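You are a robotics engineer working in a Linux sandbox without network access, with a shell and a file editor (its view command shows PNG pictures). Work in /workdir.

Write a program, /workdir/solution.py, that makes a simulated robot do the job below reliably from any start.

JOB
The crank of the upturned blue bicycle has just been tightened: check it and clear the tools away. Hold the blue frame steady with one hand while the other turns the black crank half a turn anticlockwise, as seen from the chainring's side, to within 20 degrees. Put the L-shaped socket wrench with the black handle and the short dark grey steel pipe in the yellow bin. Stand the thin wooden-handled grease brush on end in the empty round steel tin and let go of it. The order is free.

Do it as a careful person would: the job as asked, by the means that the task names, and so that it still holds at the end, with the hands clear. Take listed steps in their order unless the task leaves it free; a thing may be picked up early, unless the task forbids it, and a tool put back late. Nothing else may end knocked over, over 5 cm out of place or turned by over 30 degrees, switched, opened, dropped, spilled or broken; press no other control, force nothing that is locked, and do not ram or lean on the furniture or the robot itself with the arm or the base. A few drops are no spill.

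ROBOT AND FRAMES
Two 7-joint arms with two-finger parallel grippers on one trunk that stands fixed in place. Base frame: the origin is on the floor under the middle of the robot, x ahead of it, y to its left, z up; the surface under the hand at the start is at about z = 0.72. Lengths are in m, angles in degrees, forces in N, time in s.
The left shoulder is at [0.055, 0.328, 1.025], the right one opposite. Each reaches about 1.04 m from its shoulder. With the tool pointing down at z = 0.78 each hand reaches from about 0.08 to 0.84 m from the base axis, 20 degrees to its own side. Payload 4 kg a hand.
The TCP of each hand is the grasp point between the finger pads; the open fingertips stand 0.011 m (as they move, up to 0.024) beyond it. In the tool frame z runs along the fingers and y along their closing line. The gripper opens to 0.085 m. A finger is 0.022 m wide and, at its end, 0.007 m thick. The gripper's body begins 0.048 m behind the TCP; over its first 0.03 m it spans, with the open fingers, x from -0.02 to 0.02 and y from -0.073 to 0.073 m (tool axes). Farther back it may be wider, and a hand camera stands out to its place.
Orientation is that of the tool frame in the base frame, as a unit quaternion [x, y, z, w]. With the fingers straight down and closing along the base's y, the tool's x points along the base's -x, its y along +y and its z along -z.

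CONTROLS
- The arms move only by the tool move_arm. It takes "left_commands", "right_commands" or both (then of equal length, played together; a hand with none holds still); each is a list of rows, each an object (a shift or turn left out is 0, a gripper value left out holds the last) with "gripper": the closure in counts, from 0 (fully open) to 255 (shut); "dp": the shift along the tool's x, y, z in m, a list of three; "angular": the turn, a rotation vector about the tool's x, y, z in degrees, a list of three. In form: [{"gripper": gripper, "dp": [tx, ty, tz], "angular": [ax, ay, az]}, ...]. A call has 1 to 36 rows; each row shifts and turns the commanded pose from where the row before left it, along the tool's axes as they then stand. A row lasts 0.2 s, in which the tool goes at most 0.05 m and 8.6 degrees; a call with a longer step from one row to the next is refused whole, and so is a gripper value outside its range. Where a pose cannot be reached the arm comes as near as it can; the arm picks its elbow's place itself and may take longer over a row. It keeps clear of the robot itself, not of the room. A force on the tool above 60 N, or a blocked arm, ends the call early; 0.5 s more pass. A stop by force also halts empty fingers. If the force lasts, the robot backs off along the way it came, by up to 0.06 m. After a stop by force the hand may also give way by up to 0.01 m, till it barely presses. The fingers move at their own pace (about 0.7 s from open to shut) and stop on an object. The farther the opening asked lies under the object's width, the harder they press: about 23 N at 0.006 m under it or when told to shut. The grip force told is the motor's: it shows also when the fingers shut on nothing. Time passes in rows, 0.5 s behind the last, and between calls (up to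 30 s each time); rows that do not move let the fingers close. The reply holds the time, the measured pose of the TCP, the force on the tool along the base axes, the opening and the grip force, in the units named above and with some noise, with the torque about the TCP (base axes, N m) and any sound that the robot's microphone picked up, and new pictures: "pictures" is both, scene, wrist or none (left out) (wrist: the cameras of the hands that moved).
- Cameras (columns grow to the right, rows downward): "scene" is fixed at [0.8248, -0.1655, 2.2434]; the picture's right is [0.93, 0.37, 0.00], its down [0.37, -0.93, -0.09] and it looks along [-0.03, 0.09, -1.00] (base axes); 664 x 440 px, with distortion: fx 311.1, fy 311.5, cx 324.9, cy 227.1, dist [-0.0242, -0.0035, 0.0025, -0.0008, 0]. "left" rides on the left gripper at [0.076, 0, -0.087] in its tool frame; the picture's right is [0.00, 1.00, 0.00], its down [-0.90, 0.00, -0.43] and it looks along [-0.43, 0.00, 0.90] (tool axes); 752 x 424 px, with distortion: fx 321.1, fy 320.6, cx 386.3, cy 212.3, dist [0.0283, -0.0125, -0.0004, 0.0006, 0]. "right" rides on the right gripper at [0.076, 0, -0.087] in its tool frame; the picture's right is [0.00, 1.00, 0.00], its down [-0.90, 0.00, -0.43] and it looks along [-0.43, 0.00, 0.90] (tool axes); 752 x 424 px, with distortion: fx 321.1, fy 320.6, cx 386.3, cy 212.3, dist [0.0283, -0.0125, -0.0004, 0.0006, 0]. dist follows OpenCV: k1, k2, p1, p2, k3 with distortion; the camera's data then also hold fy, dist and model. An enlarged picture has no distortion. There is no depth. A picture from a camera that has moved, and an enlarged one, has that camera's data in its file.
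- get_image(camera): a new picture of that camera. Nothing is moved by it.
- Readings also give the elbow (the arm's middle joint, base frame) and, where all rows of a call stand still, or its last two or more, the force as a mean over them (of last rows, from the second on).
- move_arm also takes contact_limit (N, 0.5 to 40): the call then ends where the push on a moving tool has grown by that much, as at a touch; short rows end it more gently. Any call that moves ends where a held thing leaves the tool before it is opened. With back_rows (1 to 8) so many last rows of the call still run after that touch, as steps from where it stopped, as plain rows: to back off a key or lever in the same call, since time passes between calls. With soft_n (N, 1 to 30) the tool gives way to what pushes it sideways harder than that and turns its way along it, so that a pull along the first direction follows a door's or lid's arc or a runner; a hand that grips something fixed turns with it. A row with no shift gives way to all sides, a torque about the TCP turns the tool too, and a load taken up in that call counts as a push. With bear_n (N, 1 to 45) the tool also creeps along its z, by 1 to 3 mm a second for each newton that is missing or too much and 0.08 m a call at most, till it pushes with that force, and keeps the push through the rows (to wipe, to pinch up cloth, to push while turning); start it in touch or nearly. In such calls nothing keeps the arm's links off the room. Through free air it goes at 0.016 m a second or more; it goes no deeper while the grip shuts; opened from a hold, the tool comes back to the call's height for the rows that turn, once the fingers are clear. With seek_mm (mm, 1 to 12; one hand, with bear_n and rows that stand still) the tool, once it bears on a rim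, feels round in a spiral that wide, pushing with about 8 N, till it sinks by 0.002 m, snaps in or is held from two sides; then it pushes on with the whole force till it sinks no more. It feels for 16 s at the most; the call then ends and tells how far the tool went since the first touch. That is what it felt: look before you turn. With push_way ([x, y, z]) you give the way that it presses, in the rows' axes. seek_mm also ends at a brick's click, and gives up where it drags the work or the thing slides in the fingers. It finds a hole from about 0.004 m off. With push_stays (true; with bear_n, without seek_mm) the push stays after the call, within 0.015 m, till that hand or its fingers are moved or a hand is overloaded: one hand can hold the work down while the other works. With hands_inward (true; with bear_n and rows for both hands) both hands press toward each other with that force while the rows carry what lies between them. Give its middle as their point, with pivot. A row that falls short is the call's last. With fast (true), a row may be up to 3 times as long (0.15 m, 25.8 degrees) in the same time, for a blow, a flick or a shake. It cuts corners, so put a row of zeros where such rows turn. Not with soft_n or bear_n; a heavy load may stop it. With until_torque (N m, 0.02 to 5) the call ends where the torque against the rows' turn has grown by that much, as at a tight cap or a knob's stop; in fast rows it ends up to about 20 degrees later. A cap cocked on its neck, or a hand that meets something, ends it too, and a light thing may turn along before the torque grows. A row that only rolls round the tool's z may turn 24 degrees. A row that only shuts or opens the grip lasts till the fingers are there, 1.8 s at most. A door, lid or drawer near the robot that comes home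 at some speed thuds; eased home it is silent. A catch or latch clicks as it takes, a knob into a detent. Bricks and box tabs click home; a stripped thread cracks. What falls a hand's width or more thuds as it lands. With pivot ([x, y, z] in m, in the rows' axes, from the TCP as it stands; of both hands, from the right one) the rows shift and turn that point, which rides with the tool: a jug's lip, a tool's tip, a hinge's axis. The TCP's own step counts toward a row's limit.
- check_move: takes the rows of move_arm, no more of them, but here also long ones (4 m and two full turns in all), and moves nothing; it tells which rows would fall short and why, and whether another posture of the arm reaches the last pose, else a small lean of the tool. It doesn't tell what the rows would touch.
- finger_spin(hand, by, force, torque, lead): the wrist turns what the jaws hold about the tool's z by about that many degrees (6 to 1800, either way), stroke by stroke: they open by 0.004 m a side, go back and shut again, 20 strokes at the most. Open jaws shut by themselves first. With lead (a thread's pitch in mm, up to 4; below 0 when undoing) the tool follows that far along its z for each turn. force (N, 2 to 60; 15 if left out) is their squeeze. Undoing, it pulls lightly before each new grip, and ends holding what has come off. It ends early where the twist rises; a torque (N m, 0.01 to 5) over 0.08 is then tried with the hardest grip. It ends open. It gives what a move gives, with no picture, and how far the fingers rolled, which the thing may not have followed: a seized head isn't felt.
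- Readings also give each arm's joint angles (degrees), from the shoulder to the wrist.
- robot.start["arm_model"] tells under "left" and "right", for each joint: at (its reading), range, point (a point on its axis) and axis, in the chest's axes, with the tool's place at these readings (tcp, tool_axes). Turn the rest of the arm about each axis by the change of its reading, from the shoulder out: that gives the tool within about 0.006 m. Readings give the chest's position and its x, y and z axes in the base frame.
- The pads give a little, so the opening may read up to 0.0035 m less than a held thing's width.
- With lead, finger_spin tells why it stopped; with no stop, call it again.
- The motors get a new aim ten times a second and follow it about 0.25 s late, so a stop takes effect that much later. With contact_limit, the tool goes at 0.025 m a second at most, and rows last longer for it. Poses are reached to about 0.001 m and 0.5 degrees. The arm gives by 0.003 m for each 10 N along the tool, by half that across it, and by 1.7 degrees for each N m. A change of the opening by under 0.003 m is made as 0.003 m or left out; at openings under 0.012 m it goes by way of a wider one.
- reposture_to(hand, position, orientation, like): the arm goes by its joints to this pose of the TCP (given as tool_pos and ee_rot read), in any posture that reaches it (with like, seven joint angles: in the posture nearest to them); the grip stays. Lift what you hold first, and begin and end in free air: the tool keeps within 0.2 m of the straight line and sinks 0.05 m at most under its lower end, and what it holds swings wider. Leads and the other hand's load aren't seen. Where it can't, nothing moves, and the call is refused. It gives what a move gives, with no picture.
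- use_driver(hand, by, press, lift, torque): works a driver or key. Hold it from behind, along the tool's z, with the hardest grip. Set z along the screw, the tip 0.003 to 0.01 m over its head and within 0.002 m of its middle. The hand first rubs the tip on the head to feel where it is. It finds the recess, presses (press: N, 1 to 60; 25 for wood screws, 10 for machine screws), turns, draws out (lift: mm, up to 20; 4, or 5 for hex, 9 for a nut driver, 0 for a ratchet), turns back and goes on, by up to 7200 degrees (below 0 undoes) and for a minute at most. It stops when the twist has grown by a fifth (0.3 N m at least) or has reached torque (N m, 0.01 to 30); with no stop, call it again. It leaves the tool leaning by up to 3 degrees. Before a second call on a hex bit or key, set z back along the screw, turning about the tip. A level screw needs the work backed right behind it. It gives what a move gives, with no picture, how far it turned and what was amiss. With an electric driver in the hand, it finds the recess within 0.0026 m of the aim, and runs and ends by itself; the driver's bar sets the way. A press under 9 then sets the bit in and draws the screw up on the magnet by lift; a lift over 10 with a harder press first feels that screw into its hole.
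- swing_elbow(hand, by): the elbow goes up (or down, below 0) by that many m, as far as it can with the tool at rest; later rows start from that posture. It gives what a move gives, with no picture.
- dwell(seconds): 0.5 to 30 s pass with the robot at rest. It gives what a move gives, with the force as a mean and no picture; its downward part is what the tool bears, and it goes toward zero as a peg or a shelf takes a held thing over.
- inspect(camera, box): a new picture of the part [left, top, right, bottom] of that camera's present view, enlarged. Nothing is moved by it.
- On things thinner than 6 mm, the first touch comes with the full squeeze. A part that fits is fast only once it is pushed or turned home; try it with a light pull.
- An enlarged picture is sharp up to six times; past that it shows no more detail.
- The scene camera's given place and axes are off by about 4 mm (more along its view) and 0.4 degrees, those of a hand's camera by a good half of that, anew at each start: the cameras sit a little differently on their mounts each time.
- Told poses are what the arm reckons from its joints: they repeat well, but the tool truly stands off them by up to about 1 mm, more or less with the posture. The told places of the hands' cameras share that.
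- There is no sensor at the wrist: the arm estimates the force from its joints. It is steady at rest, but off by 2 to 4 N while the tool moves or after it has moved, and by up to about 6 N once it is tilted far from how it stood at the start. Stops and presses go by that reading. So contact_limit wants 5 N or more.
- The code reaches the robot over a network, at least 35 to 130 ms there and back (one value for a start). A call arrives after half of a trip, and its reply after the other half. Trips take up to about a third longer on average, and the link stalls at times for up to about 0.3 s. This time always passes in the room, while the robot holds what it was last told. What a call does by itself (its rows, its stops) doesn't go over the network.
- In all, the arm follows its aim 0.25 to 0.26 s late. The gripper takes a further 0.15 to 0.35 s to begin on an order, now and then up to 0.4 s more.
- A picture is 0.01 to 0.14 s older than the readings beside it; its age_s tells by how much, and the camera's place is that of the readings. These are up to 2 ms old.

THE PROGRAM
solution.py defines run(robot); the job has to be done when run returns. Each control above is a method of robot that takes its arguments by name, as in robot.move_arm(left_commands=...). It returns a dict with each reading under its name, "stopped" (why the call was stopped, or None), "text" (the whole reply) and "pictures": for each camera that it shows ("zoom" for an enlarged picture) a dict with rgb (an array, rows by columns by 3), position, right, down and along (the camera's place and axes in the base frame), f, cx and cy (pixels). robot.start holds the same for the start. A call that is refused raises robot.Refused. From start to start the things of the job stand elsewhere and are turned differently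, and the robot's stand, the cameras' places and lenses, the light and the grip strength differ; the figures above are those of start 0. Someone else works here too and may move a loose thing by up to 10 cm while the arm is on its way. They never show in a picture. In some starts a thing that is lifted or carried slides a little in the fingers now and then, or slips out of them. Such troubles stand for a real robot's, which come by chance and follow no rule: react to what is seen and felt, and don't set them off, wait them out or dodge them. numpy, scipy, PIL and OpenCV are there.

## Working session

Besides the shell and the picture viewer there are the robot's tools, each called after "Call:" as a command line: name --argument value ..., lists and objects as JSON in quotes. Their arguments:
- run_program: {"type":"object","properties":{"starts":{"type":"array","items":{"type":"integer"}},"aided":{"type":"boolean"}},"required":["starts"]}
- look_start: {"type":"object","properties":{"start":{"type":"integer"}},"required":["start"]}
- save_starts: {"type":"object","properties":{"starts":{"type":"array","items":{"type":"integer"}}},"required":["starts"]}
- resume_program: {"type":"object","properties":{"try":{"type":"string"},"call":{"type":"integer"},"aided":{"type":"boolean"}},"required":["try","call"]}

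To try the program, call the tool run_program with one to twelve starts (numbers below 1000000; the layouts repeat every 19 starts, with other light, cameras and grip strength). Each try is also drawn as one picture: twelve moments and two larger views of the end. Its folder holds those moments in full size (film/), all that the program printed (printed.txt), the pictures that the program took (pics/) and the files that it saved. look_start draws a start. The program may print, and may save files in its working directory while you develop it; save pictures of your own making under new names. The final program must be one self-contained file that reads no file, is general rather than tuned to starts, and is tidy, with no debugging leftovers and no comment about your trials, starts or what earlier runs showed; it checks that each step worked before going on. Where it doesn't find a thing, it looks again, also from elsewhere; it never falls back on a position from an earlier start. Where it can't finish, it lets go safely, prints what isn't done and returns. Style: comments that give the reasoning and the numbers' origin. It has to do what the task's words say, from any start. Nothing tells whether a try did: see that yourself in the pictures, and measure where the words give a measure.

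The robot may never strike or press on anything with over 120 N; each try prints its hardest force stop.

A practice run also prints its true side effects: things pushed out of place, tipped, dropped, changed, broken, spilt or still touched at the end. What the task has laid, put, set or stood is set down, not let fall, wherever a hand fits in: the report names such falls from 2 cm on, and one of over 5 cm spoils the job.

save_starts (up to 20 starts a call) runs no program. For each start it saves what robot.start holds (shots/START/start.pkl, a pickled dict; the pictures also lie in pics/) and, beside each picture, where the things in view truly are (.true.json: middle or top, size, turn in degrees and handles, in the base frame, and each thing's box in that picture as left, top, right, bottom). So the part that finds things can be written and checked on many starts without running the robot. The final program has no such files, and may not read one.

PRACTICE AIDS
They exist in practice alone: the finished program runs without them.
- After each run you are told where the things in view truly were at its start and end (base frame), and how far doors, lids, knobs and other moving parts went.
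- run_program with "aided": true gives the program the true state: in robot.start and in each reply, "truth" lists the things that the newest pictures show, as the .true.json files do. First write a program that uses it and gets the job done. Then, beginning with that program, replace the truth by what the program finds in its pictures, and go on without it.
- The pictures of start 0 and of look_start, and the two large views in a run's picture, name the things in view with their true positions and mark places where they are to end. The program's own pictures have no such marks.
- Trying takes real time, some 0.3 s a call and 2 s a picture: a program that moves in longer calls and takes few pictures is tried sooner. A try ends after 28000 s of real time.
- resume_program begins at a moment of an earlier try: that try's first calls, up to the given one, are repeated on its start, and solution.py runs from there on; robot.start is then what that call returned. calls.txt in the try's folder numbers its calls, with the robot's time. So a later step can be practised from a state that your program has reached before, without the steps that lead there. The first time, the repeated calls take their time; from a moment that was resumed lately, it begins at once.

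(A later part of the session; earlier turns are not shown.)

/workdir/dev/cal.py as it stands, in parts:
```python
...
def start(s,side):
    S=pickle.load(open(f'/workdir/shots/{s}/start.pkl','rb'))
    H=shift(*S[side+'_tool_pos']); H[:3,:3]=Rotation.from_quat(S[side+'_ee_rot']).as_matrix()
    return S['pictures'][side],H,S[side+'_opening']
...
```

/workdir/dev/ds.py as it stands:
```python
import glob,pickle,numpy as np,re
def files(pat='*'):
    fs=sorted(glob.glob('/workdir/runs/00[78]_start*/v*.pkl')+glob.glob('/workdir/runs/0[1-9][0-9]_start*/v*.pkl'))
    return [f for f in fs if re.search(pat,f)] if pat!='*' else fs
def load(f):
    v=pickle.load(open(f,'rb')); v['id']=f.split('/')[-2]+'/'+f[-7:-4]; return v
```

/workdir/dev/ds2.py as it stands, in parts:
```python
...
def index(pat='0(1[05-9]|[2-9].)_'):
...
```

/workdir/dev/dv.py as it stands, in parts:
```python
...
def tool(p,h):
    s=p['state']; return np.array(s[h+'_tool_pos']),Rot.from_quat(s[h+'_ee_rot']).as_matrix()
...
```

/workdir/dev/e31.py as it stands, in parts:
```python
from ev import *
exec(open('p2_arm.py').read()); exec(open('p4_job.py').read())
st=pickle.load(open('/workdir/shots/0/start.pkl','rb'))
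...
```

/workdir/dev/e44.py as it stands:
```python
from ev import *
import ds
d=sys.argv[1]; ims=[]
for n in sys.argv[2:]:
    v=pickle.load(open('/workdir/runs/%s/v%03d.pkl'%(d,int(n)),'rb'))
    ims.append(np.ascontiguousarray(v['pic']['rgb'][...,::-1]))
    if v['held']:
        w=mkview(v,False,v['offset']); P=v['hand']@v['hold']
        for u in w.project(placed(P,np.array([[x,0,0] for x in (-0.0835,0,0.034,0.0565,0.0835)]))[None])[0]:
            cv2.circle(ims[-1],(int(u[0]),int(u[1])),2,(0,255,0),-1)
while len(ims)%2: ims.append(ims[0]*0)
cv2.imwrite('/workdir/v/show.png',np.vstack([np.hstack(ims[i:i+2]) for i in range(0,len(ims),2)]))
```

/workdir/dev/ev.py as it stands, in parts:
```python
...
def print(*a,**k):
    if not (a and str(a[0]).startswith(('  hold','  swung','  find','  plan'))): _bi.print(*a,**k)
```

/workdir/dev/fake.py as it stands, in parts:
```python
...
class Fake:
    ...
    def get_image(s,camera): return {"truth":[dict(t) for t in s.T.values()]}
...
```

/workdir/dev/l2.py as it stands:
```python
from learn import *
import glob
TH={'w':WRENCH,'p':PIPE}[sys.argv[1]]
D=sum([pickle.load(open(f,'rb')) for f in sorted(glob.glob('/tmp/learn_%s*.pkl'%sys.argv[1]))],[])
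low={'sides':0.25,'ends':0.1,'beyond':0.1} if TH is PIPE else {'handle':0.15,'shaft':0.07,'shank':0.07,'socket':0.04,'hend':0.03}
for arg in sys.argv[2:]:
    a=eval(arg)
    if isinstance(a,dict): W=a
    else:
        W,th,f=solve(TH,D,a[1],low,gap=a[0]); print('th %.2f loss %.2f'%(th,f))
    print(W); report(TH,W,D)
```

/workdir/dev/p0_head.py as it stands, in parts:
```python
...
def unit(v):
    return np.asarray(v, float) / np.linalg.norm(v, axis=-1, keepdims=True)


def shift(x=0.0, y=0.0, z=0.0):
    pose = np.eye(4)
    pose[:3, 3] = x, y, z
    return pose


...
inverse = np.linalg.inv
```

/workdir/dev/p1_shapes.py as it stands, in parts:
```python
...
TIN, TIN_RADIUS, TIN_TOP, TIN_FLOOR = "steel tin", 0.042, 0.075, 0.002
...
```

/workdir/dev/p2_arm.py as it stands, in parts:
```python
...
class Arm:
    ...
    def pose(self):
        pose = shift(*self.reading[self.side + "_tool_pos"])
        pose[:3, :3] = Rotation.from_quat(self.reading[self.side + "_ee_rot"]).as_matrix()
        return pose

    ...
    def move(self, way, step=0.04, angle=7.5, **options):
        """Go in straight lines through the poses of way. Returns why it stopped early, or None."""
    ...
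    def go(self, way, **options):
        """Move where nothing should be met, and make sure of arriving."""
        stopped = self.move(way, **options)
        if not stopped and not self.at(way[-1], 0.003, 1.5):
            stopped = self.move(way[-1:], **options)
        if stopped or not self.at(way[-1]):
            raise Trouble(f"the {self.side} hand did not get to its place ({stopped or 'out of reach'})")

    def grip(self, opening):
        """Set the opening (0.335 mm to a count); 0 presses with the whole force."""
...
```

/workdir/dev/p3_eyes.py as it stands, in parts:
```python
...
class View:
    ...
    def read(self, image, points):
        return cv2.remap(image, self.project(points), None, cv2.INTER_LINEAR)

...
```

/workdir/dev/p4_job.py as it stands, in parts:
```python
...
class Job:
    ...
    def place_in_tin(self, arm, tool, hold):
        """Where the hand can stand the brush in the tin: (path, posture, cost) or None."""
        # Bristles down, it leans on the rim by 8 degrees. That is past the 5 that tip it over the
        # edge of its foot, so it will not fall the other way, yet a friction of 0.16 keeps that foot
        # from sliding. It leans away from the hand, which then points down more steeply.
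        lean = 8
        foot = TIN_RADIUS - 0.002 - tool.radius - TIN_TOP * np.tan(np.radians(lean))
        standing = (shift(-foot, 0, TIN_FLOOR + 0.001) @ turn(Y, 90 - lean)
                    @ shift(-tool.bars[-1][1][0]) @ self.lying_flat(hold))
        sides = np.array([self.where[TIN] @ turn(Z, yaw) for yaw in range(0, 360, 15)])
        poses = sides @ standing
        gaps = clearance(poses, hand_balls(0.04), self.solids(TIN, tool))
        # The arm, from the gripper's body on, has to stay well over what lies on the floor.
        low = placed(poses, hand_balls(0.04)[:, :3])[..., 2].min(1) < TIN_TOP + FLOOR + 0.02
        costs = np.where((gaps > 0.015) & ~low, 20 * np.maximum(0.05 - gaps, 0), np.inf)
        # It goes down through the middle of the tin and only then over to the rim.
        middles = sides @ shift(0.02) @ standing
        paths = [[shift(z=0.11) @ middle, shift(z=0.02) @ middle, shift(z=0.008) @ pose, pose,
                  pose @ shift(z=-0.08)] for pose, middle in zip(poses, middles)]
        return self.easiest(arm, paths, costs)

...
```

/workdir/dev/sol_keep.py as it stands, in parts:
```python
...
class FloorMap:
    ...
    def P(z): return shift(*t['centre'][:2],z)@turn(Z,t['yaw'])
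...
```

Call:
resume_program --try "032_start2015" --call 167 --aided true

```text
start 2015: the program ran to its end; ended at 407 s after 7 calls; force stops 0; side effects: none; picture: runs/033_start2015/film.png
truly, at the start (base frame, m): bicycle frame middle [0.969, 0.11, 1.018], turned -90.0 degrees; crank middle [0.914, 0.061, 1.289], turned to -0.5 degrees (shut 0.0, open 360.0); socket wrench middle [0.753, -0.122, 0.73], turned -168.0 degrees; spares bin middle [0.447, 0.428, 0.782], turned 165.0 degrees; steel pipe middle [0.797, -0.184, 0.732], turned -157.0 degrees; grease brush middle [0.496, -0.09, 0.727], turned -147.0 degrees; open tin middle [0.304, -0.306, 0.757], turned -25.0 degrees
truly, at the end (base frame, m): bicycle frame middle [0.969, 0.11, 1.018], turned -90.0 degrees; crank middle [0.91, 0.083, 1.278], turned to 179.6 degrees (shut 0.0, open 360.0); socket wrench middle [0.435, 0.438, 0.734], turned -106.0 degrees; spares bin middle [0.447, 0.428, 0.782], turned 165.0 degrees; steel pipe middle [0.505, 0.426, 0.736], turned -105.0 degrees; grease brush middle [0.282, -0.333, 0.807], turned 45.0 degrees; open tin middle [0.304, -0.306, 0.757], turned -25.0 degrees; 13 mm spanner middle [0.591, -0.39, 0.723], turned -177.0 degrees; pliers handle middle [0.618, -0.32, 0.726], turned to 0.0 degrees (shut 0.0, open 28.0); pliers handle middle [0.627, -0.264, 0.725], turned to 0.0 degrees (shut 0.0, open 28.0); red pliers middle [0.623, -0.342, 0.726], turned 2.0 degrees; black pliers middle [0.625, -0.275, 0.725], turned 10.0 degrees; steel pin middle [0.679, -0.049, 0.723], turned -177.0 degrees; freewheel middle [0.748, -0.359, 0.739], turned -80.0 degrees
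truly, parts that move: crank turns from 0 (shut) to 360 (open) degrees: -0.5 at the start, -1.4 to 179.6 on the way, 179.6 at the end; rear derailleur turns from -14 (shut) to 14 (open) degrees: -0.4 at the start, -1 to -0.4 on the way, -1 at the end; chain turns from -100 (shut) to 100 (open) degrees: -7.9 at the start, -7.9 to -7.4 on the way, -7.4 at the end; chain turns from -100 (shut) to 100 (open) degrees: 13.7 at the start, 13.7 to 13.7 on the way, 13.7 at the end; chain turns from -100 (shut) to 100 (open) degrees: 3.9 at the start, 3.6 to 3.9 on the way, 3.6 at the end; chain turns from -100 (shut) to 100 (open) degrees: 0.4 at the start, 0.1 to 0.4 on the way, 0.1 at the end; chain turns from -100 (shut) to 100 (open) degrees: -4.7 at the start, -4.7 to -4.4 on the way, -4.4 at the end; chain turns from -100 (shut) to 100 (open) degrees: -3.4 at the start, -3.4 to -3.4 on the way, -3.4 at the end
held [ 0.2934 -0.3187  0.8535] [1.3, 1.3, 5.8] ([0.285, -0.33, 0.808], 90, 47.0, [0.724, 0.892]) [0.304, -0.306, 0.757]
open [ 0.2935 -0.3187  0.8535] [1.4, 1.3, 5.0] ([0.282, -0.333, 0.807], 90, 45.0, [0.724, 0.89]) [0.304, -0.306, 0.757]
wide [ 0.2934 -0.3187  0.8535] [1.4, 1.2, 5.0] ([0.282, -0.333, 0.807], 90, 45.0, [0.724, 0.89]) [0.304, -0.306, 0.757]
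back [ 0.3356 -0.2642  0.8939] [3.2, 1.0, 2.2] ([0.282, -0.333, 0.807], 90, 45.0, [0.724, 0.89]) [0.304, -0.306, 0.757]
```

```bash
cd /workdir; ls runs | tail -42 | tr '\n' ' '; for d in runs/02[7-9]* runs/030*; do echo $d; head -20 $d/printed.txt | cut -c1-120; done; cat /tmp/lw1.out | cut -c1-400
```

```text
022_start1001 022_start1002 022_start1003 022_start1004 022_start1005 023_start1003 023_start1006 023_start1007 023_start1008 023_start1009 023_start1010 024_start1010 025_start1003 025_start1004 025_start1007 025_start1009 025_start34 025_start67 026_start1003 026_start1008 026_start1010 026_start1011 026_start1012 026_start1013 027_start1010 028_start1011 029_start1011 031_start20 031_start2006 031_start2007 031_start2010 031_start2013 031_start2015 031_start2016 031_start22 031_start69 031_start74 032_start1010 032_start1012 032_start2015 032_start2016 033_start2015 runs/027_start1010
{'name': 'grease brush', 'centre': [0.394, 0.013, 0.727], 'size': [0.167, 0.017, 0.014], 'yaw': -169.0, 'tilt': 0, 'foot
{'name': 'open tin', 'centre': [0.486, -0.359, 0.757], 'size': [0.084, 0.084, 0.075], 'yaw': -161.0, 'tilt': 0, 'foot_to
[0.4205, -0.3764, 0.8594]
[0.4205, -0.3764, 0.8595] [0.753, 0.576, -0.252, 0.193] 0.0202
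{'name': 'grease brush', 'centre': [0.394, 0.013, 0.727], 'size': [0.167, 0.017, 0.014], 'yaw': -169.0, 'tilt': 0, 'foot
{'name': 'open tin', 'centre': [0.486, -0.359, 0.757], 'size': [0.084, 0.084, 0.075], 'yaw': -161.0, 'tilt': 0, 'foot_to
runs/028_start1011
held ([0.406, -0.247, 0.806], 77, [0.723, 0.889]) [0.419, -0.215, 0.757]
let go ([0.406, -0.247, 0.806], 77, [0.723, 0.889]) [0.419, -0.215, 0.757]
  up 0.003 back 0 ([0.407, -0.247, 0.809], 77, [0.726, 0.892]) [0.419, -0.215, 0.757]
  let go ([0.408, -0.235, 0.788], 47, [0.722, 0.854]) [0.419, -0.215, 0.757]
runs/029_start1011
12 0.002 0.001 held 78 0.723 -> 77 0.723
12 0.004 0.001 held 77 0.725 -> 78 0.723
10 0.002 0.001 held 79 0.723 -> 79 0.723
10 0.004 0.001 held 80 0.727 -> 79 0.723
10 0.008 0.001 held 81 0.731 -> 79 0.723
10 0.002 0.004 held 80 0.724 -> 79 0.723
8 0.002 0.001 held 82 0.724 -> 82 0.724
8 0.004 0.001 held 82 0.727 -> 83 0.724
8 0.002 0.004 held 82 0.725 -> 81 0.724
8 0.004 0.004 held 82 0.727 -> 81 0.724
8 0.008 0.001 held 82 0.731 -> 82 0.724
6 0.002 0.001 held 83 0.725 -> 83 0.724
6 0.004 0.004 held 84 0.727 -> 83 0.724
6 0.002 0.004 held 84 0.725 -> 81 0.724
6 0.004 0.001 held 84 0.727 -> 83 0.724
runs/030*head: cannot open 'runs/030*/printed.txt' for reading: No such file or directory
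```

```bash
cd /workdir; head -3 runs/029_start1011/calls.txt; grep -n "stayed" -B6 runs/026_start1011/log.txt | cut -c1-150; cat > dev/x_rel.py <<'E'

def run(robot):
    import time
    class A(Arm):
        def __init__(s,robot,side):
            s.robot,s.side=robot,side; s.held=None; s.reading=robot.start; s.aim=s.pose
    side='left' if robot.start['left_opening']<0.02 and robot.start['left_opening']>0.005 else 'right'
    arm=A(robot,side); other='right' if side=='left' else 'left'
    def truth():
        for cam in (other,'scene',side):
            T={t['name']:t for t in robot.get_image(camera=cam)['truth']}
            if 'grease brush' in T and 'open tin' in T: return T['grease brush'],T['open tin']
    b,tin=truth(); d=unit(arm.pose[:3,2]*(1,1,0)); az=np.degrees(np.arctan2(d[1],d[0])); print('az',az,b)
    def bp(c,lean):
        t=np.radians(lean); up=np.cos(t)*Z+np.sin(t)*d; y=np.cross(Z,d); P=shift(*c); P[:3,:3]=np.column_stack([-up,y,np.cross(-up,y)]); return P
    hold=inverse(arm.pose)@bp(b['centre'],LEAN0); ref=None; res={}
    for lean,gap,h in TRIALS:
        C=np.array([*tin['centre'][:2],0.723])
        arm.move([shift(z=0.012)@arm.aim,bp(C+(0,0,0.1)+0.01*d,8)@inverse(hold),bp(C+(0,0,0.185),8)@inverse(hold),bp(C+(0,0,0.185),50)@inverse(hold)],step=0.03)
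        b,tin=truth(); span=b['foot_top_z'][1]-b['foot_top_z'][0]; ref=ref or span
        delta=np.degrees((ref-span)/0.118); hold=inverse(arm.pose)@bp(b['centre'],50+delta)
        t=np.radians(lean); foot=0.041-0.0065-0.072*np.tan(t)-gap
        goal=bp(C+foot*d+0.0835*(np.cos(t)*Z+np.sin(t)*d)+0.001*Z,lean)@inverse(hold); mid=shift(*-0.02*d)@goal
        arm.move([shift(z=0.11)@mid,shift(z=0.02)@mid],step=0.03)
        if not arm.move([shift(z=0.008)@goal],contact_limit=6):
            if h is None: arm.move([shift(z=-0.01)@goal],step=0.002,contact_limit=6)
            else: arm.move([shift(z=h)@goal],step=0.002,contact_limit=6)
        robot.dwell(seconds=1); b1,tin1=truth(); arm.grip(0.02); arm.grip(0.05); b2,tin2=truth()
        r=lambda b,t:round(float((np.array(b['centre'])-t['centre'])@d*1000))
        slid=b2['centre'][2]<0.802 or r(b2,tin2)<20
        print(lean,gap,h,'d%.0f'%delta,b1['tilt'],b2['tilt'],r(b1,tin1),r(b2,tin2),b1['foot_top_z'][0],b2['centre'][2],'tin',round(1000*np.linalg.norm(np.subtract(tin['centre'],tin2['centre']))),'SLID' if slid else '')
        res.setdefault((lean,gap,h),[]).append(int(slid)); tin=tin2
        if slid:
            if r(b2,tin2)<5: print('other way'); break
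            l=np.degrees(np.arccos((b2['centre'][2]-0.7265)/0.0835))
            arm.move([bp(b2['centre'],l)@inverse(hold)],step=0.01)
        arm.grip(0)
        if arm.opening<0.008: print('missed'); break
        if slid: arm.move([bp(b2['centre']+0.01*Z,l)@inverse(hold)],step=0.01)
    print({k:(sum(v),len(v)) for k,v in res.items()})
LEAN0=8
TRIALS=[(8,0.004,None),(8,0.001,None),(8,-0.002,None),(6,0.004,None),(6,-0.002,None),(8,0.007,None)]*8
E
cat dev/p0_head.py dev/p1_shapes.py dev/p3_eyes.py dev/p2_arm.py dev/x_rel.py > solution.py
```

```text
1 8.9 s reposture_to
2 17.2 s reposture_to
3 21.0 s reposture_to
171-  hold grease brush 0.0 0.34 0.34
172-  carry 0.0 0.0
173-   #132 t=324 move l n=5 cl [0.411, -0.2373, 0.8589] q 47 52 14 84 -76 57 -58 F [-0.5, 0.6, 0.3] o 0.0124 26.9 
174-   #133 t=325 move l n=2 [0.4111, -0.2372, 0.8589] q 47 52 14 84 -76 57 -58 F [-0.3, 0.5, 0.2] o 0.0124 27.3 
175-   #134 t=327 repo r n=0 [0.3412, -0.5481, 1.139] q -70 17 -30 74 -6 102 36 F [-1.2, -0.2, 0.0] o 0.0329 0.0 
176-   #135 t=329 repo r n=0 [0.3522, -0.546, 1.1385] q -100 32 -65 79 -11 96 28 F [-1.8, 0.6, -0.7] o 0.0329 0.0 
177:  view 26 tin_has_stayed<stand_in_tin cpu 34
178-  find steel tin | [0.4205, -0.2118] 0 0.39 1.00 | [0.4206, -0.212] 0 0.39 1.00
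179:  stayed 0.12 0.002
```

Call:
resume_program --try "032_start2015" --call 167 --aided true

```text
start 2015: the program ran to its end; ended at 418 s after 12 calls; force stops 0; side effects: none; picture: runs/034_start2015/film.png
truly, at the start (base frame, m): bicycle frame middle [0.969, 0.11, 1.018], turned -90.0 degrees; crank middle [0.914, 0.061, 1.289], turned to -0.5 degrees (shut 0.0, open 360.0); socket wrench middle [0.753, -0.122, 0.73], turned -168.0 degrees; spares bin middle [0.447, 0.428, 0.782], turned 165.0 degrees; steel pipe middle [0.797, -0.184, 0.732], turned -157.0 degrees; grease brush middle [0.496, -0.09, 0.727], turned -147.0 degrees; open tin middle [0.304, -0.306, 0.757], turned -25.0 degrees
truly, at the end (base frame, m): bicycle frame middle [0.969, 0.11, 1.018], turned -90.0 degrees; crank middle [0.91, 0.083, 1.278], turned to 179.6 degrees (shut 0.0, open 360.0); socket wrench middle [0.435, 0.438, 0.734], turned -106.0 degrees; spares bin middle [0.447, 0.428, 0.782], turned 165.0 degrees; steel pipe middle [0.505, 0.426, 0.736], turned -105.0 degrees; grease brush middle [0.288, -0.326, 0.791], turned 42.0 degrees; open tin middle [0.304, -0.306, 0.757], turned -25.0 degrees; 13 mm spanner middle [0.591, -0.39, 0.723], turned -177.0 degrees; pliers handle middle [0.618, -0.32, 0.726], turned to 0.0 degrees (shut 0.0, open 28.0); red pliers middle [0.623, -0.342, 0.726], turned 2.0 degrees; pliers handle middle [0.627, -0.264, 0.725], turned to 0.0 degrees (shut 0.0, open 28.0); black pliers middle [0.625, -0.275, 0.725], turned 10.0 degrees; pedal middle [0.363, -0.741, 0.73], turned -10.0 degrees
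truly, parts that move: crank turns from 0 (shut) to 360 (open) degrees: -0.5 at the start, -0.5 to 179.6 on the way, 179.6 at the end; pliers handle turns from 0 (shut) to 28 (open) degrees: 0 at the start, 0 to 0 on the way, 0 at the end; pliers handle turns from 0 (shut) to 28 (open) degrees: 0 at the start, 0 to 0 on the way, 0 at the end
az -128.1147684743805 {'name': 'grease brush', 'centre': [0.285, -0.33, 0.808], 'size': [0.167, 0.017, 0.014], 'yaw': 47.0, 'tilt': 90, 'foot_top_z': [0.724, 0.892]}
8 0.004 None d0 89 90 31 35 0.724 0.807 tin 0 
missed
{(8, 0.004, None): (0, 1)}
```

```bash
cd /workdir; cat > dev/x_rel0.py <<'E'

def run(robot):
    class A(Arm):
        def __init__(s,robot,side):
            s.robot,s.side=robot,side; s.held=None; s.reading=robot.start; s.aim=s.pose
    arm=A(robot,'left')
    def truth(tag):
        L=robot.get_image(camera='right'); T={t['name']:t for t in L['truth']}
        b,t=T.get('grease brush'),T.get('open tin')
        print(tag,b and (b['centre'],b['tilt'],b['yaw'],b['foot_top_z']))
    truth('held')
    arm.grip(0.02); truth('open'); arm.grip(0.05); truth('wide')
    arm.go([arm.aim@shift(z=-0.08)],step=0.02); truth('back')
    for s in (1,2,4,8,15,30):
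        robot.dwell(seconds=s); truth(s)
E
cat dev/p0_head.py dev/p1_shapes.py dev/p3_eyes.py dev/p2_arm.py dev/x_rel0.py > solution.py
```

```text
(no output)
```

Call:
resume_program --try "032_start2015" --call 167 --aided true

```text
start 2015: the program ran to its end; ended at 471 s after 19 calls; force stops 0; side effects: none; picture: runs/035_start2015/film.png
truly, at the start (base frame, m): bicycle frame middle [0.969, 0.11, 1.018], turned -90.0 degrees; crank middle [0.914, 0.061, 1.289], turned to -0.5 degrees (shut 0.0, open 360.0); socket wrench middle [0.753, -0.122, 0.73], turned -168.0 degrees; spares bin middle [0.447, 0.428, 0.782], turned 165.0 degrees; steel pipe middle [0.797, -0.184, 0.732], turned -157.0 degrees; grease brush middle [0.496, -0.09, 0.727], turned -147.0 degrees; open tin middle [0.304, -0.306, 0.757], turned -25.0 degrees
truly, at the end (base frame, m): bicycle frame middle [0.969, 0.11, 1.018], turned -90.0 degrees; crank middle [0.91, 0.083, 1.278], turned to 179.6 degrees (shut 0.0, open 360.0); socket wrench middle [0.435, 0.438, 0.734], turned -106.0 degrees; spares bin middle [0.447, 0.428, 0.782], turned 165.0 degrees; steel pipe middle [0.505, 0.426, 0.736], turned -105.0 degrees; grease brush middle [0.282, -0.333, 0.807], turned 45.0 degrees; open tin middle [0.304, -0.306, 0.757], turned -25.0 degrees; 13 mm spanner middle [0.591, -0.39, 0.723], turned -177.0 degrees; pliers handle middle [0.618, -0.32, 0.726], turned to 0.0 degrees (shut 0.0, open 28.0); pliers handle middle [0.627, -0.264, 0.725], turned to 0.0 degrees (shut 0.0, open 28.0); red pliers middle [0.623, -0.342, 0.726], turned 2.0 degrees; black pliers middle [0.625, -0.275, 0.725], turned 10.0 degrees; steel pin middle [0.679, -0.049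, 0.723], turned -177.0 degrees; freewheel middle [0.748, -0.359, 0.739], turned -80.0 degrees
truly, parts that move: crank turns from 0 (shut) to 360 (open) degrees: -0.5 at the start, -0.5 to 179.6 on the way, 179.6 at the end; pliers handle turns from 0 (shut) to 28 (open) degrees: 0 at the start, 0 to 0 on the way, 0 at the end; pliers handle turns from 0 (shut) to 28 (open) degrees: 0 at the start, 0 to 0 on the way, 0 at the end
held ([0.285, -0.33, 0.808], 90, 47.0, [0.724, 0.892])
open ([0.282, -0.333, 0.807], 90, 45.0, [0.724, 0.89])
wide ([0.282, -0.333, 0.807], 90, 45.0, [0.724, 0.89])
back ([0.282, -0.333, 0.807], 90, 45.0, [0.724, 0.89])
1 ([0.282, -0.333, 0.807], 90, 45.0, [0.724, 0.89])
2 ([0.282, -0.333, 0.807], 90, 45.0, [0.724, 0.89])
4 ([0.282, -0.333, 0.807], 90, 45.0, [0.724, 0.89])
8 ([0.282, -0.333, 0.807], 90, 45.0, [0.724, 0.89])
15 ([0.282, -0.333, 0.807], 90, 45.0, [0.724, 0.89])
30 ([0.282, -0.333, 0.807], 90, 45.0, [0.724, 0.89])
```

```bash
cd /workdir; python3 - <<'E'
s=open('dev/x_rel.py').read()
s=s.replace("        arm.grip(0)\n","        else: arm.move([bp(b2['centre'],lean+np.degrees((r(b2,tin)-r(b1,tin))/80))@inverse(hold)@shift(z=0.0005)],step=0.01)\n        arm.grip(0)\n")
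s=s.replace("hold=inverse(arm.pose)@bp(b['centre'],50+delta)\n","hold=inverse(arm.pose)@bp(b['centre'],50+delta)\n")
s=s.replace("ref=None;","hold0=hold; ref=None;")
s=s.replace("@inverse(hold)@shift(z=0.0005)","@inverse(hold0)").replace("arm.move([bp(b2['centre'],l)@inverse(hold)],step=0.01)","arm.move([bp(b2['centre'],l)@inverse(hold0)],step=0.01)").replace("bp(b2['centre']+0.01*Z,l)@inverse(hold)","bp(b2['centre']+0.01*Z,l)@inverse(hold0)")
s=s.replace("        if slid: arm.move([bp(b2['centre']+0.01*Z","        hold=hold0\n        if slid: arm.move([bp(b2['centre']+0.01*Z")
open('dev/x_rel.py','w').write(s)
E
cat dev/p0_head.py dev/p1_shapes.py dev/p3_eyes.py dev/p2_arm.py dev/x_rel.py > solution.py
```

```text
(no output)
```

Call:
resume_program --try "032_start2015" --call 167 --aided true

```text
start 2015: the program ran to its end; ended at 1183 s after 589 calls; force stops 0; side effects: oil tin was pushed out of place; grease brush is still touched; picture: runs/036_start2015/film.png
truly, at the start (base frame, m): bicycle frame middle [0.969, 0.11, 1.018], turned -90.0 degrees; crank middle [0.914, 0.061, 1.289], turned to -0.5 degrees (shut 0.0, open 360.0); socket wrench middle [0.753, -0.122, 0.73], turned -168.0 degrees; spares bin middle [0.447, 0.428, 0.782], turned 165.0 degrees; steel pipe middle [0.797, -0.184, 0.732], turned -157.0 degrees; grease brush middle [0.496, -0.09, 0.727], turned -147.0 degrees; open tin middle [0.304, -0.306, 0.757], turned -25.0 degrees
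truly, at the end (base frame, m): bicycle frame middle [0.969, 0.11, 1.018], turned -90.0 degrees; crank middle [0.91, 0.083, 1.278], turned to 179.6 degrees (shut 0.0, open 360.0); socket wrench middle [0.435, 0.438, 0.734], turned -106.0 degrees; spares bin middle [0.447, 0.428, 0.782], turned 165.0 degrees; steel pipe middle [0.505, 0.426, 0.736], turned -105.0 degrees; grease brush middle [0.254, -0.367, 0.801], turned 49.0 degrees; open tin middle [0.27, -0.346, 0.757], turned -28.0 degrees; 13 mm spanner middle [0.591, -0.39, 0.723], turned -177.0 degrees; pedal middle [0.363, -0.741, 0.73], turned -10.0 degrees; red pliers middle [0.623, -0.342, 0.726], turned 2.0 degrees; pliers handle middle [0.618, -0.32, 0.726], turned to 0.0 degrees (shut 0.0, open 28.0); pedal platform middle [0.36, -0.754, 0.73], turned to 0.0 degrees (shut 0.0, open 360.0); black pliers middle [0.625, -0.275, 0.725], turned 10.0 degrees; pliers handle middle [0.627, -0.264, 0.725], turned to 0.0 degrees (shut 0.0, open 28.0)
truly, parts that move: crank turns from 0 (shut) to 360 (open) degrees: -0.5 at the start, -0.5 to 179.6 on the way, 179.6 at the end; pliers handle turns from 0 (shut) to 28 (open) degrees: 0 at the start, 0 to 0 on the way, 0 at the end; pliers handle turns from 0 (shut) to 28 (open) degrees: 0 at the start, 0 to 0 on the way, 0 at the end; pedal platform turns from 0 (shut) to 360 (open) degrees: 0 at the start, 0 to 0 on the way, 0 at the end
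': 90, 'foot_top_z': [0.724, 0.892]}
8 0.004 None d0 89 90 30 34 0.724 0.807 tin 0 
8 0.001 None d2 89 90 34 34 0.724 0.808 tin 0 
8 -0.002 None d1 89 89 34 34 0.724 0.808 tin 3 
6 0.004 None d0 88 90 30 34 0.724 0.807 tin 1 
6 -0.002 None d1 89 90 33 34 0.724 0.808 tin 4 
8 0.007 None d0 89 91 29 34 0.724 0.807 tin 1 
8 0.004 None d3 89 90 31 34 0.724 0.807 tin 1 
8 0.001 None d2 89 90 34 34 0.724 0.808 tin 0 
8 -0.002 None d0 88 88 34 35 0.724 0.808 tin 2 
6 0.004 None d1 89 90 30 34 0.724 0.808 tin 0 
6 -0.002 None d0 89 90 34 35 0.724 0.808 tin 3 
8 0.007 None d0 88 90 28 26 0.724 0.791 tin 0 SLID
8 0.004 None d3 89 90 31 34 0.724 0.807 tin 0 
8 0.001 None d0 89 90 34 35 0.724 0.808 tin 1 
8 -0.002 None d0 88 88 33 34 0.724 0.808 tin 4 
6 0.004 None d1 89 90 31 34 0.724 0.808 tin 0 
6 -0.002 None d0 88 90 33 34 0.724 0.808 tin 3 
8 0.007 None d0 88 90 28 26 0.724 0.791 tin 0 SLID
8 0.004 None d2 90 90 31 26 0.724 0.791 tin 0 SLID
8 0.001 None d2 90 90 34 34 0.724 0.808 tin 1 
8 -0.002 None d1 89 89 34 34 0.724 0.808 tin 3 
6 0.004 None d1 89 90 32 34 0.724 0.808 tin 0 
6 -0.002 None d-0 89 90 33 34 0.724 0.808 tin 4 
8 0.007 None d0 89 90 29 26 0.724 0.791 tin 0 SLID
8 0.004 None d2 89 90 32 35 0.724 0.807 tin 0 
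8 0.001 None d2 89 90 33 35 0.724 0.808 tin 0 
8 -0.002 None d0 90 90 33 34 0.724 0.808 tin 4 
6 0.004 None d-0 89 90 31 33 0.724 0.808 tin 0 
6 -0.002 None d1 89 90 33 33 0.724 0.808 tin 4 
8 0.007 None d1 89 90 28 25 0.724 0.791 tin 0 SLID
8 0.004 None d2 89 90 32 34 0.724 0.808 tin 0 
8 0.001 None d0 89 90 34 34 0.724 0.808 tin 1 
8 -0.002 None d1 89 90 33 34 0.724 0.807 tin 4 
6 0.004 None d1 89 90 31 34 0.724 0.808 tin 1 
6 -0.002 None d1 90 90 33 33 0.724 0.808 tin 4 
8 0.007 None d0 88 90 30 34 0.724 0.807 tin 1 
8 0.004 None d2 89 90 31 34 0.724 0.807 tin 0 
8 0.001 None d0 87 87 33 34 0.724 0.808 tin 0 
8 -0.002 None d1 88 88 34 34 0.724 0.808 tin 3 
6 0.004 None d0 88 90 32 34 0.724 0.808 tin 0 
6 -0.002 None d0 89 90 34 33 0.724 0.808 tin 3 
8 0.007 None d1 89 90 28 26 0.724 0.791 tin 0 SLID
8 0.004 None d2 90 91 31 35 0.724 0.807 tin 1 
8 0.001 None d4 90 90 33 33 0.724 0.808 tin 1 
8 -0.002 None d-0 90 90 33 35 0.724 0.808 tin 4 
6 0.004 None d-0 89 90 31 35 0.724 0.807 tin 0 
6 -0.002 None d2 90 90 33 35 0.724 0.808 tin 3 
8 0.007 None d0 89 88 27 26 0.724 0.791 tin 0 SLID
{(8, 0.004, None): (1, 8), (8, 0.001, None): (0, 8), (8, -0.002, None): (0, 8), (6, 0.004, None): (0, 8), (6, -0.002, None): (0, 8), (8, 0.007, None): (6, 8)}
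```

```bash
cd /workdir; sed -i 's/^TRIALS=.*/TRIALS=[(7,-0.005,None),(7,0.004,None),(7,-0.008,None),(7,0.002,None),(5,-0.003,None),(9,-0.003,None)]*3/' dev/x_rel.py; cat dev/p0_head.py dev/p1_shapes.py dev/p3_eyes.py dev/p2_arm.py dev/x_rel.py > solution.py; cat /tmp/lw1.out | cut -c1-400
```

```text
 true 365 [0.51 0.55 0.65 0.69] 0.42:1_2016/004 0.43:2_1003/010 0.44:1_2016/016 0.46:1_2016/012 0.48:1_76/010
 in bin 126 0.54:3_1003/130 0.54:7_6/022 0.54:3_1003/118
 watch 0.57:0_76/022 0.57:1_2015/014 0.58:0_76/018 0.58:1_2016/018 0.59:2_1003/020
 false 0.48:7_4/020[0.33, 0.35] 0.48:7_4/020[0.33, 0.35] 0.47:7_7/021[0.37, 0.31] 0.46:3_1003/086[0.39, 0.33] 0.46:3_1003/086[0.39, 0.34]
 false part 0.46:1_22/005[0.63, -0.39] 0.45:1_22/007[0.28, -0.75] 0.45:7_6/011[0.63, -0.39] 0.45:3_1003/118[0.36, 0.35] 0.45:3_1003/066[0.62, -0.34]
 moved [[0.0, 0.0, 0.0], [0.2, 0.2, 0.2], [2.7, 5.7, 4.9]]
```

Call:
resume_program --try "032_start2015" --call 167 --aided true

```text
start 2015: the program ran to its end; ended at 687 s after 218 calls; force stops 0; side effects: oil tin was pushed out of place; grease brush is still touched; picture: runs/037_start2015/film.png
truly, at the start (base frame, m): bicycle frame middle [0.969, 0.11, 1.018], turned -90.0 degrees; crank middle [0.914, 0.061, 1.289], turned to -0.5 degrees (shut 0.0, open 360.0); socket wrench middle [0.753, -0.122, 0.73], turned -168.0 degrees; spares bin middle [0.447, 0.428, 0.782], turned 165.0 degrees; steel pipe middle [0.797, -0.184, 0.732], turned -157.0 degrees; grease brush middle [0.496, -0.09, 0.727], turned -147.0 degrees; open tin middle [0.304, -0.306, 0.757], turned -25.0 degrees
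truly, at the end (base frame, m): bicycle frame middle [0.969, 0.11, 1.018], turned -90.0 degrees; crank middle [0.91, 0.083, 1.278], turned to 179.6 degrees (shut 0.0, open 360.0); socket wrench middle [0.435, 0.438, 0.734], turned -106.0 degrees; spares bin middle [0.447, 0.428, 0.782], turned 165.0 degrees; steel pipe middle [0.505, 0.426, 0.736], turned -105.0 degrees; grease brush middle [0.237, -0.381, 0.808], turned 49.0 degrees; open tin middle [0.258, -0.354, 0.757], turned -24.0 degrees; 13 mm spanner middle [0.591, -0.39, 0.723], turned -177.0 degrees; red pliers middle [0.623, -0.342, 0.726], turned 2.0 degrees; pliers handle middle [0.618, -0.32, 0.726], turned to 0.0 degrees (shut 0.0, open 28.0); pedal middle [0.363, -0.741, 0.73], turned -10.0 degrees; black pliers middle [0.625, -0.275, 0.725], turned 10.0 degrees; pliers handle middle [0.627, -0.264, 0.725], turned to 0.0 degrees (shut 0.0, open 28.0); pedal platform middle [0.36, -0.754, 0.73], turned to 0.0 degrees (shut 0.0, open 360.0)
truly, parts that move: crank turns from 0 (shut) to 360 (open) degrees: -0.5 at the start, -0.5 to 179.6 on the way, 179.6 at the end; pliers handle turns from 0 (shut) to 28 (open) degrees: 0 at the start, 0 to 0 on the way, 0 at the end; pliers handle turns from 0 (shut) to 28 (open) degrees: 0 at the start, 0 to 0 on the way, 0 at the end; pedal platform turns from 0 (shut) to 360 (open) degrees: 0 at the start, 0 to 0 on the way, 0 at the end; pliers handle turns from 0 (shut) to 28 (open) degrees: 0 at the start, 0 to 0 on the way, 0 at the end
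az -128.1147684743805 {'name': 'grease brush', 'centre': [0.285, -0.33, 0.808], 'size': [0.167, 0.017, 0.014], 'yaw': 47.0, 'tilt': 90, 'foot_top_z': [0.724, 0.892]}
7 -0.005 None d0 89 90 33 33 0.724 0.808 tin 7 
7 0.004 None d0 89 90 31 35 0.724 0.807 tin 2 
7 -0.008 None d1 89 89 34 34 0.724 0.808 tin 9 
7 0.002 None d1 89 90 34 34 0.724 0.808 tin 0 
5 -0.003 None d1 89 90 31 34 0.724 0.808 tin 4 
9 -0.003 None d0 88 88 34 34 0.724 0.807 tin 3 
7 -0.005 None d1 88 88 34 34 0.724 0.808 tin 6 
7 0.004 None d0 88 89 31 35 0.724 0.807 tin 0 
7 -0.008 None d2 89 90 34 34 0.724 0.808 tin 9 
7 0.002 None d0 88 90 34 35 0.724 0.808 tin 2 
5 -0.003 None d0 88 90 33 33 0.724 0.808 tin 3 
9 -0.003 None d1 87 87 34 34 0.724 0.808 tin 4 
7 -0.005 None d1 87 88 34 34 0.724 0.808 tin 6 
7 0.004 None d0 87 87 32 35 0.724 0.808 tin 1 
7 -0.008 None d1 87 87 33 34 0.724 0.808 tin 10 
7 0.002 None d0 87 87 34 34 0.724 0.808 tin 1 
5 -0.003 None d1 88 90 32 32 0.724 0.808 tin 6 
9 -0.003 None d0 87 87 35 35 0.724 0.808 tin 5 
{(7, -0.005, None): (0, 3), (7, 0.004, None): (0, 3), (7, -0.008, None): (0, 3), (7, 0.002, None): (0, 3), (5, -0.003, None): (0, 3), (9, -0.003, None): (0, 3)}
```

```bash
cd /workdir/dev; python3 - <<'E'
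s=open('p4_job.py').read()
old=s[s.index("        # Bristles down, it leans on the rim by 8"):s.index("        standing = (shift(-foot")]
new='''        # Bristles down, it leans on the rim by 7 degrees. That is past the 5 that tip it over the
        # edge of its foot, so it will not fall the other way, yet a friction of 0.14 keeps that foot
        # from sliding. It leans away from the hand, which then points down more steeply.
        lean = 7
        # Left to fall onto the rim, it would kick its foot out. So it is brought up against the rim,
        # and on by the 3 mm that the tin's place may be misjudged; the tin gives way by as much.
        foot = TIN_RADIUS - 0.002 + 0.003 - tool.radius - TIN_TOP * np.tan(np.radians(lean))
'''
s=s.replace(old,new); open('p4_job.py','w').write(s)
E
python3 l2.py w '(0.1,None)' '(0.15,None)' 2>&1 | cut -c1-420;  grep -n -B16 -A22 "met something over" ../runs/032_start1010/log.txt | cut -c1-210
```

```text
th 0.40 loss 0.32
{'handle': 1.8, 'shaft': 0.9, 'shank': 0.7, 'socket': 0.6, 'hend': 0.5, 'send': 0.1, 'head': 0.4, 'blue': 1.4, 'wide': -0.5, 'neck': 1.1, 'shoulder': 0.7, 'hdark': 0.8, 'enddark': 0.5, 'kshine': 0.2, 'green': -1.5, 'shankbright': 0.3, 'steps2': -1.4, 'steps16': -0.7}
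 true 364 [0.5  0.51 0.58 0.62] 0.40:1_2016/004 0.46:1_69/016 0.47:6_1012/010 0.48:2_1003/010 0.50:1_2015/004
 in bin 126 0.50:1_88/045 0.50:3_1003/079 0.50:7_6/022
 watch 0.40:1_20/014 0.48:1_2006/014 0.48:1_74/014 0.48:1_2010/014 0.48:1_2016/014
 false 0.33:1_20/009[0.74, -0.48] 0.33:8_11/009[0.73, -0.48] 0.33:8_14/009[0.72, -0.47] 0.31:7_3/010[0.68, 0.07] 0.30:6_1011/010[0.68, 0.12]
 false part 0.40:1_22/005[0.63, -0.39] 0.40:1_2016/011[0.76, -0.2] 0.40:7_6/011[0.63, -0.39] 0.40:3_1003/066[0.62, -0.34] 0.39:2_1003/011[0.63, -0.18]
th 0.36 loss 1.85
{'handle': 2.1, 'shaft': 0.7, 'shank': 0.7, 'socket': 0.4, 'hend': 0.5, 'head': 0.1, 'blue': 1.9, 'wide': -0.2, 'yellow': -3.4, 'neck': 0.6, 'shoulder': 1.1, 'hdark': 1.1, 'enddark': 0.3, 'kshine': 0.4, 'hshine': 0.1, 'sbeyond': -0.1, 'green': -1.4, 'steps2': -6.0, 'steps16': -0.1, 'krungs': -2.3}
 true 366 [0.45 0.51 0.58 0.62] 0.30:1_2016/004 0.40:6_1012/010 0.41:1_2015/004 0.41:2_1003/010 0.43:1_69/016
 in bin 126 0.43:7_6/022 0.50:3_1003/079 0.51:3_1003/130
 watch 0.44:1_20/014 0.51:9_54/011 0.51:1_2015/018 0.51:3_1006/011 0.51:9_48/011
 false 0.27:8_15/020[0.39, 0.33] 0.26:3_1009/020[0.36, 0.34] 0.25:8_14/009[0.72, -0.47] 0.24:3_1003/086[0.39, 0.34] 0.24:3_1003/086[0.39, 0.33]
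 false part 0.43:1_2016/011[0.76, -0.2] 0.38:7_6/011[0.63, -0.39] 0.38:3_1003/011[0.9, -0.23] 0.38:2_1003/011[0.63, -0.18] 0.38:1_22/005[0.63, -0.39]
120-  view 18 take<clear_away cpu 39
121-  hold steel pipe 0.0 0.43 0.43
122-   #92 t=251 move r n=4 [0.7957, -0.2357, 0.9045] q 6 64 -1 27 -1 80 16 F [-0.9, -0.5, -2.9] o 0.0248 34.9 
123-   #93 t=252 move r n=1 [0.7897, -0.2364, 0.9271] q 6 62 -2 26 -1 82 16 F [-0.1, -1.2, -4.1] o 0.0248 35.0 
124-   #94 t=252 move r n=2 [0.7897, -0.2362, 0.9297] q 6 62 -2 26 -1 82 16 F [-1.1, -1.2, -4.1] o 0.0248 34.9 
125-   #95 t=258 move r n=25 [0.3388, 0.2905, 0.93] q 37 57 -49 56 19 64 122 F [0.1, -0.8, -3.7] o 0.0248 34.8 
126-   #96 t=259 move r n=1 [0.3389, 0.2914, 0.9059] q 36 59 -48 59 20 60 123 F [-0.8, -0.9, -2.9] o 0.0248 34.3 
127-  view 19 carry<lay_in_bin cpu 39
128-  hold steel pipe 0.0 0.46 0.46
129-  find yellow bin | [0.323, 0.3194] -90 0.26 0.64 | [0.3344, 0.2565] 11 0.66 0.30
130-  carry 0.0032 0.1
131-   #98 t=261 move r n=1 [0.3395, 0.2875, 0.906] q 36 58 -49 60 20 60 123 F [-0.3, 1.7, -4.6] o 0.0248 34.9 
132-  view 20 carry<lay_in_bin cpu 40
133-  hold steel pipe -0.001 0.52 0.26
134-  carry 0.001 0.0
135-   #100 t=267 move r n=5 cl [0.3397, 0.2877, 0.784] q 36 67 -45 66 23 47 124 F [0.3, -0.5, -2.3] o 0.0248 34.2 stopped in row 5 (right hand): the force on the tool changed by as much as was asked; the comma
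136:Looking again: the steel pipe met something over the bin's floor.
137-   #101 t=269 move r n=7 [0.3398, 0.2882, 0.9052] q 36 59 -49 59 20 61 122 F [0.5, -0.2, -3.9] o 0.0248 34.4 
138-   #102 t=270 move r n=1 [0.3398, 0.2887, 0.9294] q 36 57 -49 57 19 64 122 F [-2.3, 0.7, -3.2] o 0.0248 34.7 
139-   #103 t=276 move r n=28 [0.2915, 0.2312, 1.1168] q 71 34 -4 48 12 87 -43 F [0.4, 1.2, -3.9] o 0.0248 34.7 
140-  view 21 look_down<search cpu 40
141-  hold steel pipe 0.0 0.26 0.26
142-  find yellow bin | [0.3283, 0.2557] -170 0.69 0.51 | [0.3362, 0.2572] 10 0.74 0.52
143-   #105 t=282 move r n=16 [0.5608, -0.0482, 0.9289] q 34 36 4 80 3 57 -32 F [-2.0, -0.6, -4.4] o 0.0248 34.5 
144-   #106 t=283 move r n=2 [0.5606, -0.0484, 0.9291] q 34 36 4 80 3 57 -32 F [-2.1, -1.2, -4.3] o 0.0248 34.2 
145-   #107 t=284 move r n=1 [0.5604, -0.0478, 0.905] q 35 37 4 82 3 53 -33 F [-1.5, -0.9, -2.7] o 0.0248 34.5 
146-   #108 t=285 move r n=2 [0.5604, -0.0481, 0.9047] q 34 37 4 82 3 53 -33 F [-1.4, -1.0, -3.1] o 0.0248 34.6 
147-   #109 t=290 move r n=3 cl [0.5596, -0.0484, 0.7847] q 35 47 4 88 3 37 -34 F [-0.7, -1.3, -1.2] o 0.0248 34.9 
148-   #110 t=291 move r n=2 [0.5597, -0.0479, 0.7853] q 35 47 4 88 3 37 -34 F [-0.9, -1.2, -1.2] o 0.0248 35.4 
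149-   #111 t=294 move r n=2 cl [0.5593, -0.0486, 0.7469] q 35 51 5 89 3 32 -34 F [-0.8, 0.6, -2.0] o 0.0248 34.8 stopped in row 2 (right hand): the force on the tool changed by as much as was asked; the comman
150-   #112 t=295 move r n=1 [0.5596, -0.0486, 0.7469] q 35 51 5 89 3 32 -34 F [-1.0, 0.8, 0.6] o 0.0324 0.0 
151-   #113 t=297 move r n=9 [0.5585, -0.0504, 0.9047] q 35 37 5 82 3 53 -33 F [-1.4, -1.9, -2.2] o 0.0324 0.0 
152-   #114 t=299 move r n=1 [0.5586, -0.05, 0.905] q 35 37 5 82 3 53 -33 F [-1.0, -1.2, -2.1] o 0.0853 0.0 
153-   #115 t=299 move r n=1 [0.5583, -0.0501, 0.9446] q 35 34 5 79 3 59 -33 F [-0.4, -0.3, -1.8] o 0.0853 0.0 
154-   #116 t=301 move r n=5 [0.511, -0.0611, 1.1163] q 34 19 1 73 5 74 -21 F [-0.4, 1.0, -2.7] o 0.0853 0.2 
155-  view 22 look_down<search cpu 42
156-  find steel pipe | [0.5548, -0.05] 180 0.63 1.00 | [0.5549, -0.0499] 0 0.63 1.00
157-  plan steel pipe place_in_bin right 0.74 [[0.985, -0.0, 0.174], [0.0, 0.0, 0.013]]
158-   #118 t=306 move r n=1 [0.5115, -0.0612, 1.1162] q 34 19 1 73 5 74 -21 F [-0.8, 1.1, -2.9] o 0.0382 0.1 
```

```bash
cd /workdir/dev; python3 e44.py 032_start1010 14 15 20 21;  grep -n -B14 -A3 "cannot bring" ../runs/032_start1012/log.txt | cut -c1-210; sed -n 88,104p ../runs/032_start1010/log.txt | cut -c1-200
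```

```text
71-   #56 t=180 move r n=3 [0.7111, -0.1547, 0.9454] q 19 37 4 78 4 39 -5 F [1.0, 0.7, -0.8] o 0.0324 0.1 
72-   #57 t=181 move r n=1 [0.7111, -0.1545, 0.9048] q 19 40 4 81 4 33 -6 F [1.0, 1.1, -0.2] o 0.0324 0.0 
73-  view 10 watch<take cpu 25
74-  find socket wrench | [0.76, -0.155] 12 0.65 1.00 | [0.7603, -0.1535] 14 0.62 1.00
75-   #59 t=189 move r n=3 cl [0.7351, -0.1518, 0.7892] q 19 52 4 81 4 21 -6 F [0.1, 0.3, 0.0] o 0.0324 0.3 
76-  view 11 watch<take cpu 28
77-  find socket wrench | [0.7563, -0.1552] 12 0.71 0.89 | [0.7592, -0.1545] 12 0.70 0.89
78-   #61 t=192 move r n=1 cl [0.7338, -0.1524, 0.7888] q 20 52 6 81 4 21 -8 F [0.5, 0.5, -0.2] o 0.0324 0.1 
79-   #62 t=194 move r n=2 cl [0.7539, -0.151, 0.7493] q 19 58 5 76 4 20 -8 F [0.7, -0.8, -0.7] o 0.0324 0.0 
80-   #63 t=196 move r n=1 [0.7537, -0.1515, 0.7492] q 20 58 5 76 4 20 -8 F [1.3, -2.2, -0.4] o 0.0209 44.7 
81-   #64 t=197 move r n=4 [0.7541, -0.1513, 0.7888] q 19 54 5 76 4 24 -7 F [0.8, -0.4, -2.6] o 0.0203 45.1 
82-  view 12 take<clear_away cpu 30
83-  hold socket wrench 0.001 0.62 0.53
84-   #66 t=199 move r n=4 [0.7538, -0.1512, 0.9047] q 19 45 4 71 4 39 -6 F [1.7, -0.3, -2.4] o 0.0203 44.7 
85:Looking again: the right hand cannot bring the socket wrench into the yellow bin.
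86-   #67 t=201 move r n=1 [0.7541, -0.151, 0.9301] q 19 44 4 69 4 42 -6 F [0.9, -0.5, -2.5] o 0.02 45.0 
87-   #68 t=205 move r n=17 [0.5618, -0.0055, 0.9306] q 1 51 -41 66 4 68 91 F [1.7, 0.1, -2.6] o 0.02 44.8 
88-   #69 t=206 move r n=1 [0.5617, -0.0053, 0.9058] q 1 52 -40 68 5 64 92 F [0.7, 0.0, -2.7] o 0.02 44.7 
  hold socket wrench 0.001 0.69 0.62
  find yellow bin | [0.2993, 0.1999] 36 0.21 0.56 | [0.3359, 0.256] 11 0.79 0.41
  carry 0.0048 0.4
   #69 t=199 move r n=1 [0.3435, 0.2427, 0.905] q 73 57 7 43 9 86 -58 F [-2.2, 0.9, -5.1] o 0.0205 34.7 
  view 14 carry<lay_in_bin cpu 32
  hold socket wrench 0.0 0.69 0.69
  carry 0.0 0.0
   #71 t=205 move r n=4 cl [0.3431, 0.2421, 0.7694] q 73 64 7 52 9 69 -61 F [-0.7, -1.6, -1.9] o 0.0205 35.5 stopped in row 4 (right hand): the force on the tool changed by as much as was asked; the c
   #72 t=206 move r n=1 [0.3434, 0.243, 0.7699] q 73 65 7 51 9 70 -61 F [0.5, -2.1, -1.6] o 0.0277 0.1 
   #73 t=208 move r n=7 [0.344, 0.2417, 0.9057] q 73 57 7 43 9 86 -58 F [-1.1, -1.5, -0.5] o 0.0277 0.0 
   #74 t=209 move r n=1 [0.3435, 0.2418, 0.9448] q 73 56 7 38 9 92 -56 F [-0.8, -0.7, -1.5] o 0.0277 0.1 
   #75 t=213 repo r n=0 [0.3364, -0.154, 1.0423] q 48 8 9 100 7 79 -35 F [0.5, 0.5, 0.1] o 0.0277 0.1 
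   #76 t=217 repo r n=0 [0.3304, -0.5502, 1.1403] q -21 4 20 85 -2 91 42 F [1.8, 0.0, -1.4] o 0.0277 0.0 
   #77 t=221 repo l n=0 [0.292, 0.2446, 1.116] q 11 -20 -9 110 0 75 -12 F [-0.8, 0.9, 0.6] o 0.0853 0.1 
  view 15 look_down<search cpu 32
  find socket wrench | [0.3428, 0.2381] 11 0.73 1.00 | [0.3427, 0.2382] 11 0.73 1.00
  find yellow bin | [0.3334, 0.2598] 11 0.68 1.00 | [0.3334, 0.2596] 10 0.68 1.00
```

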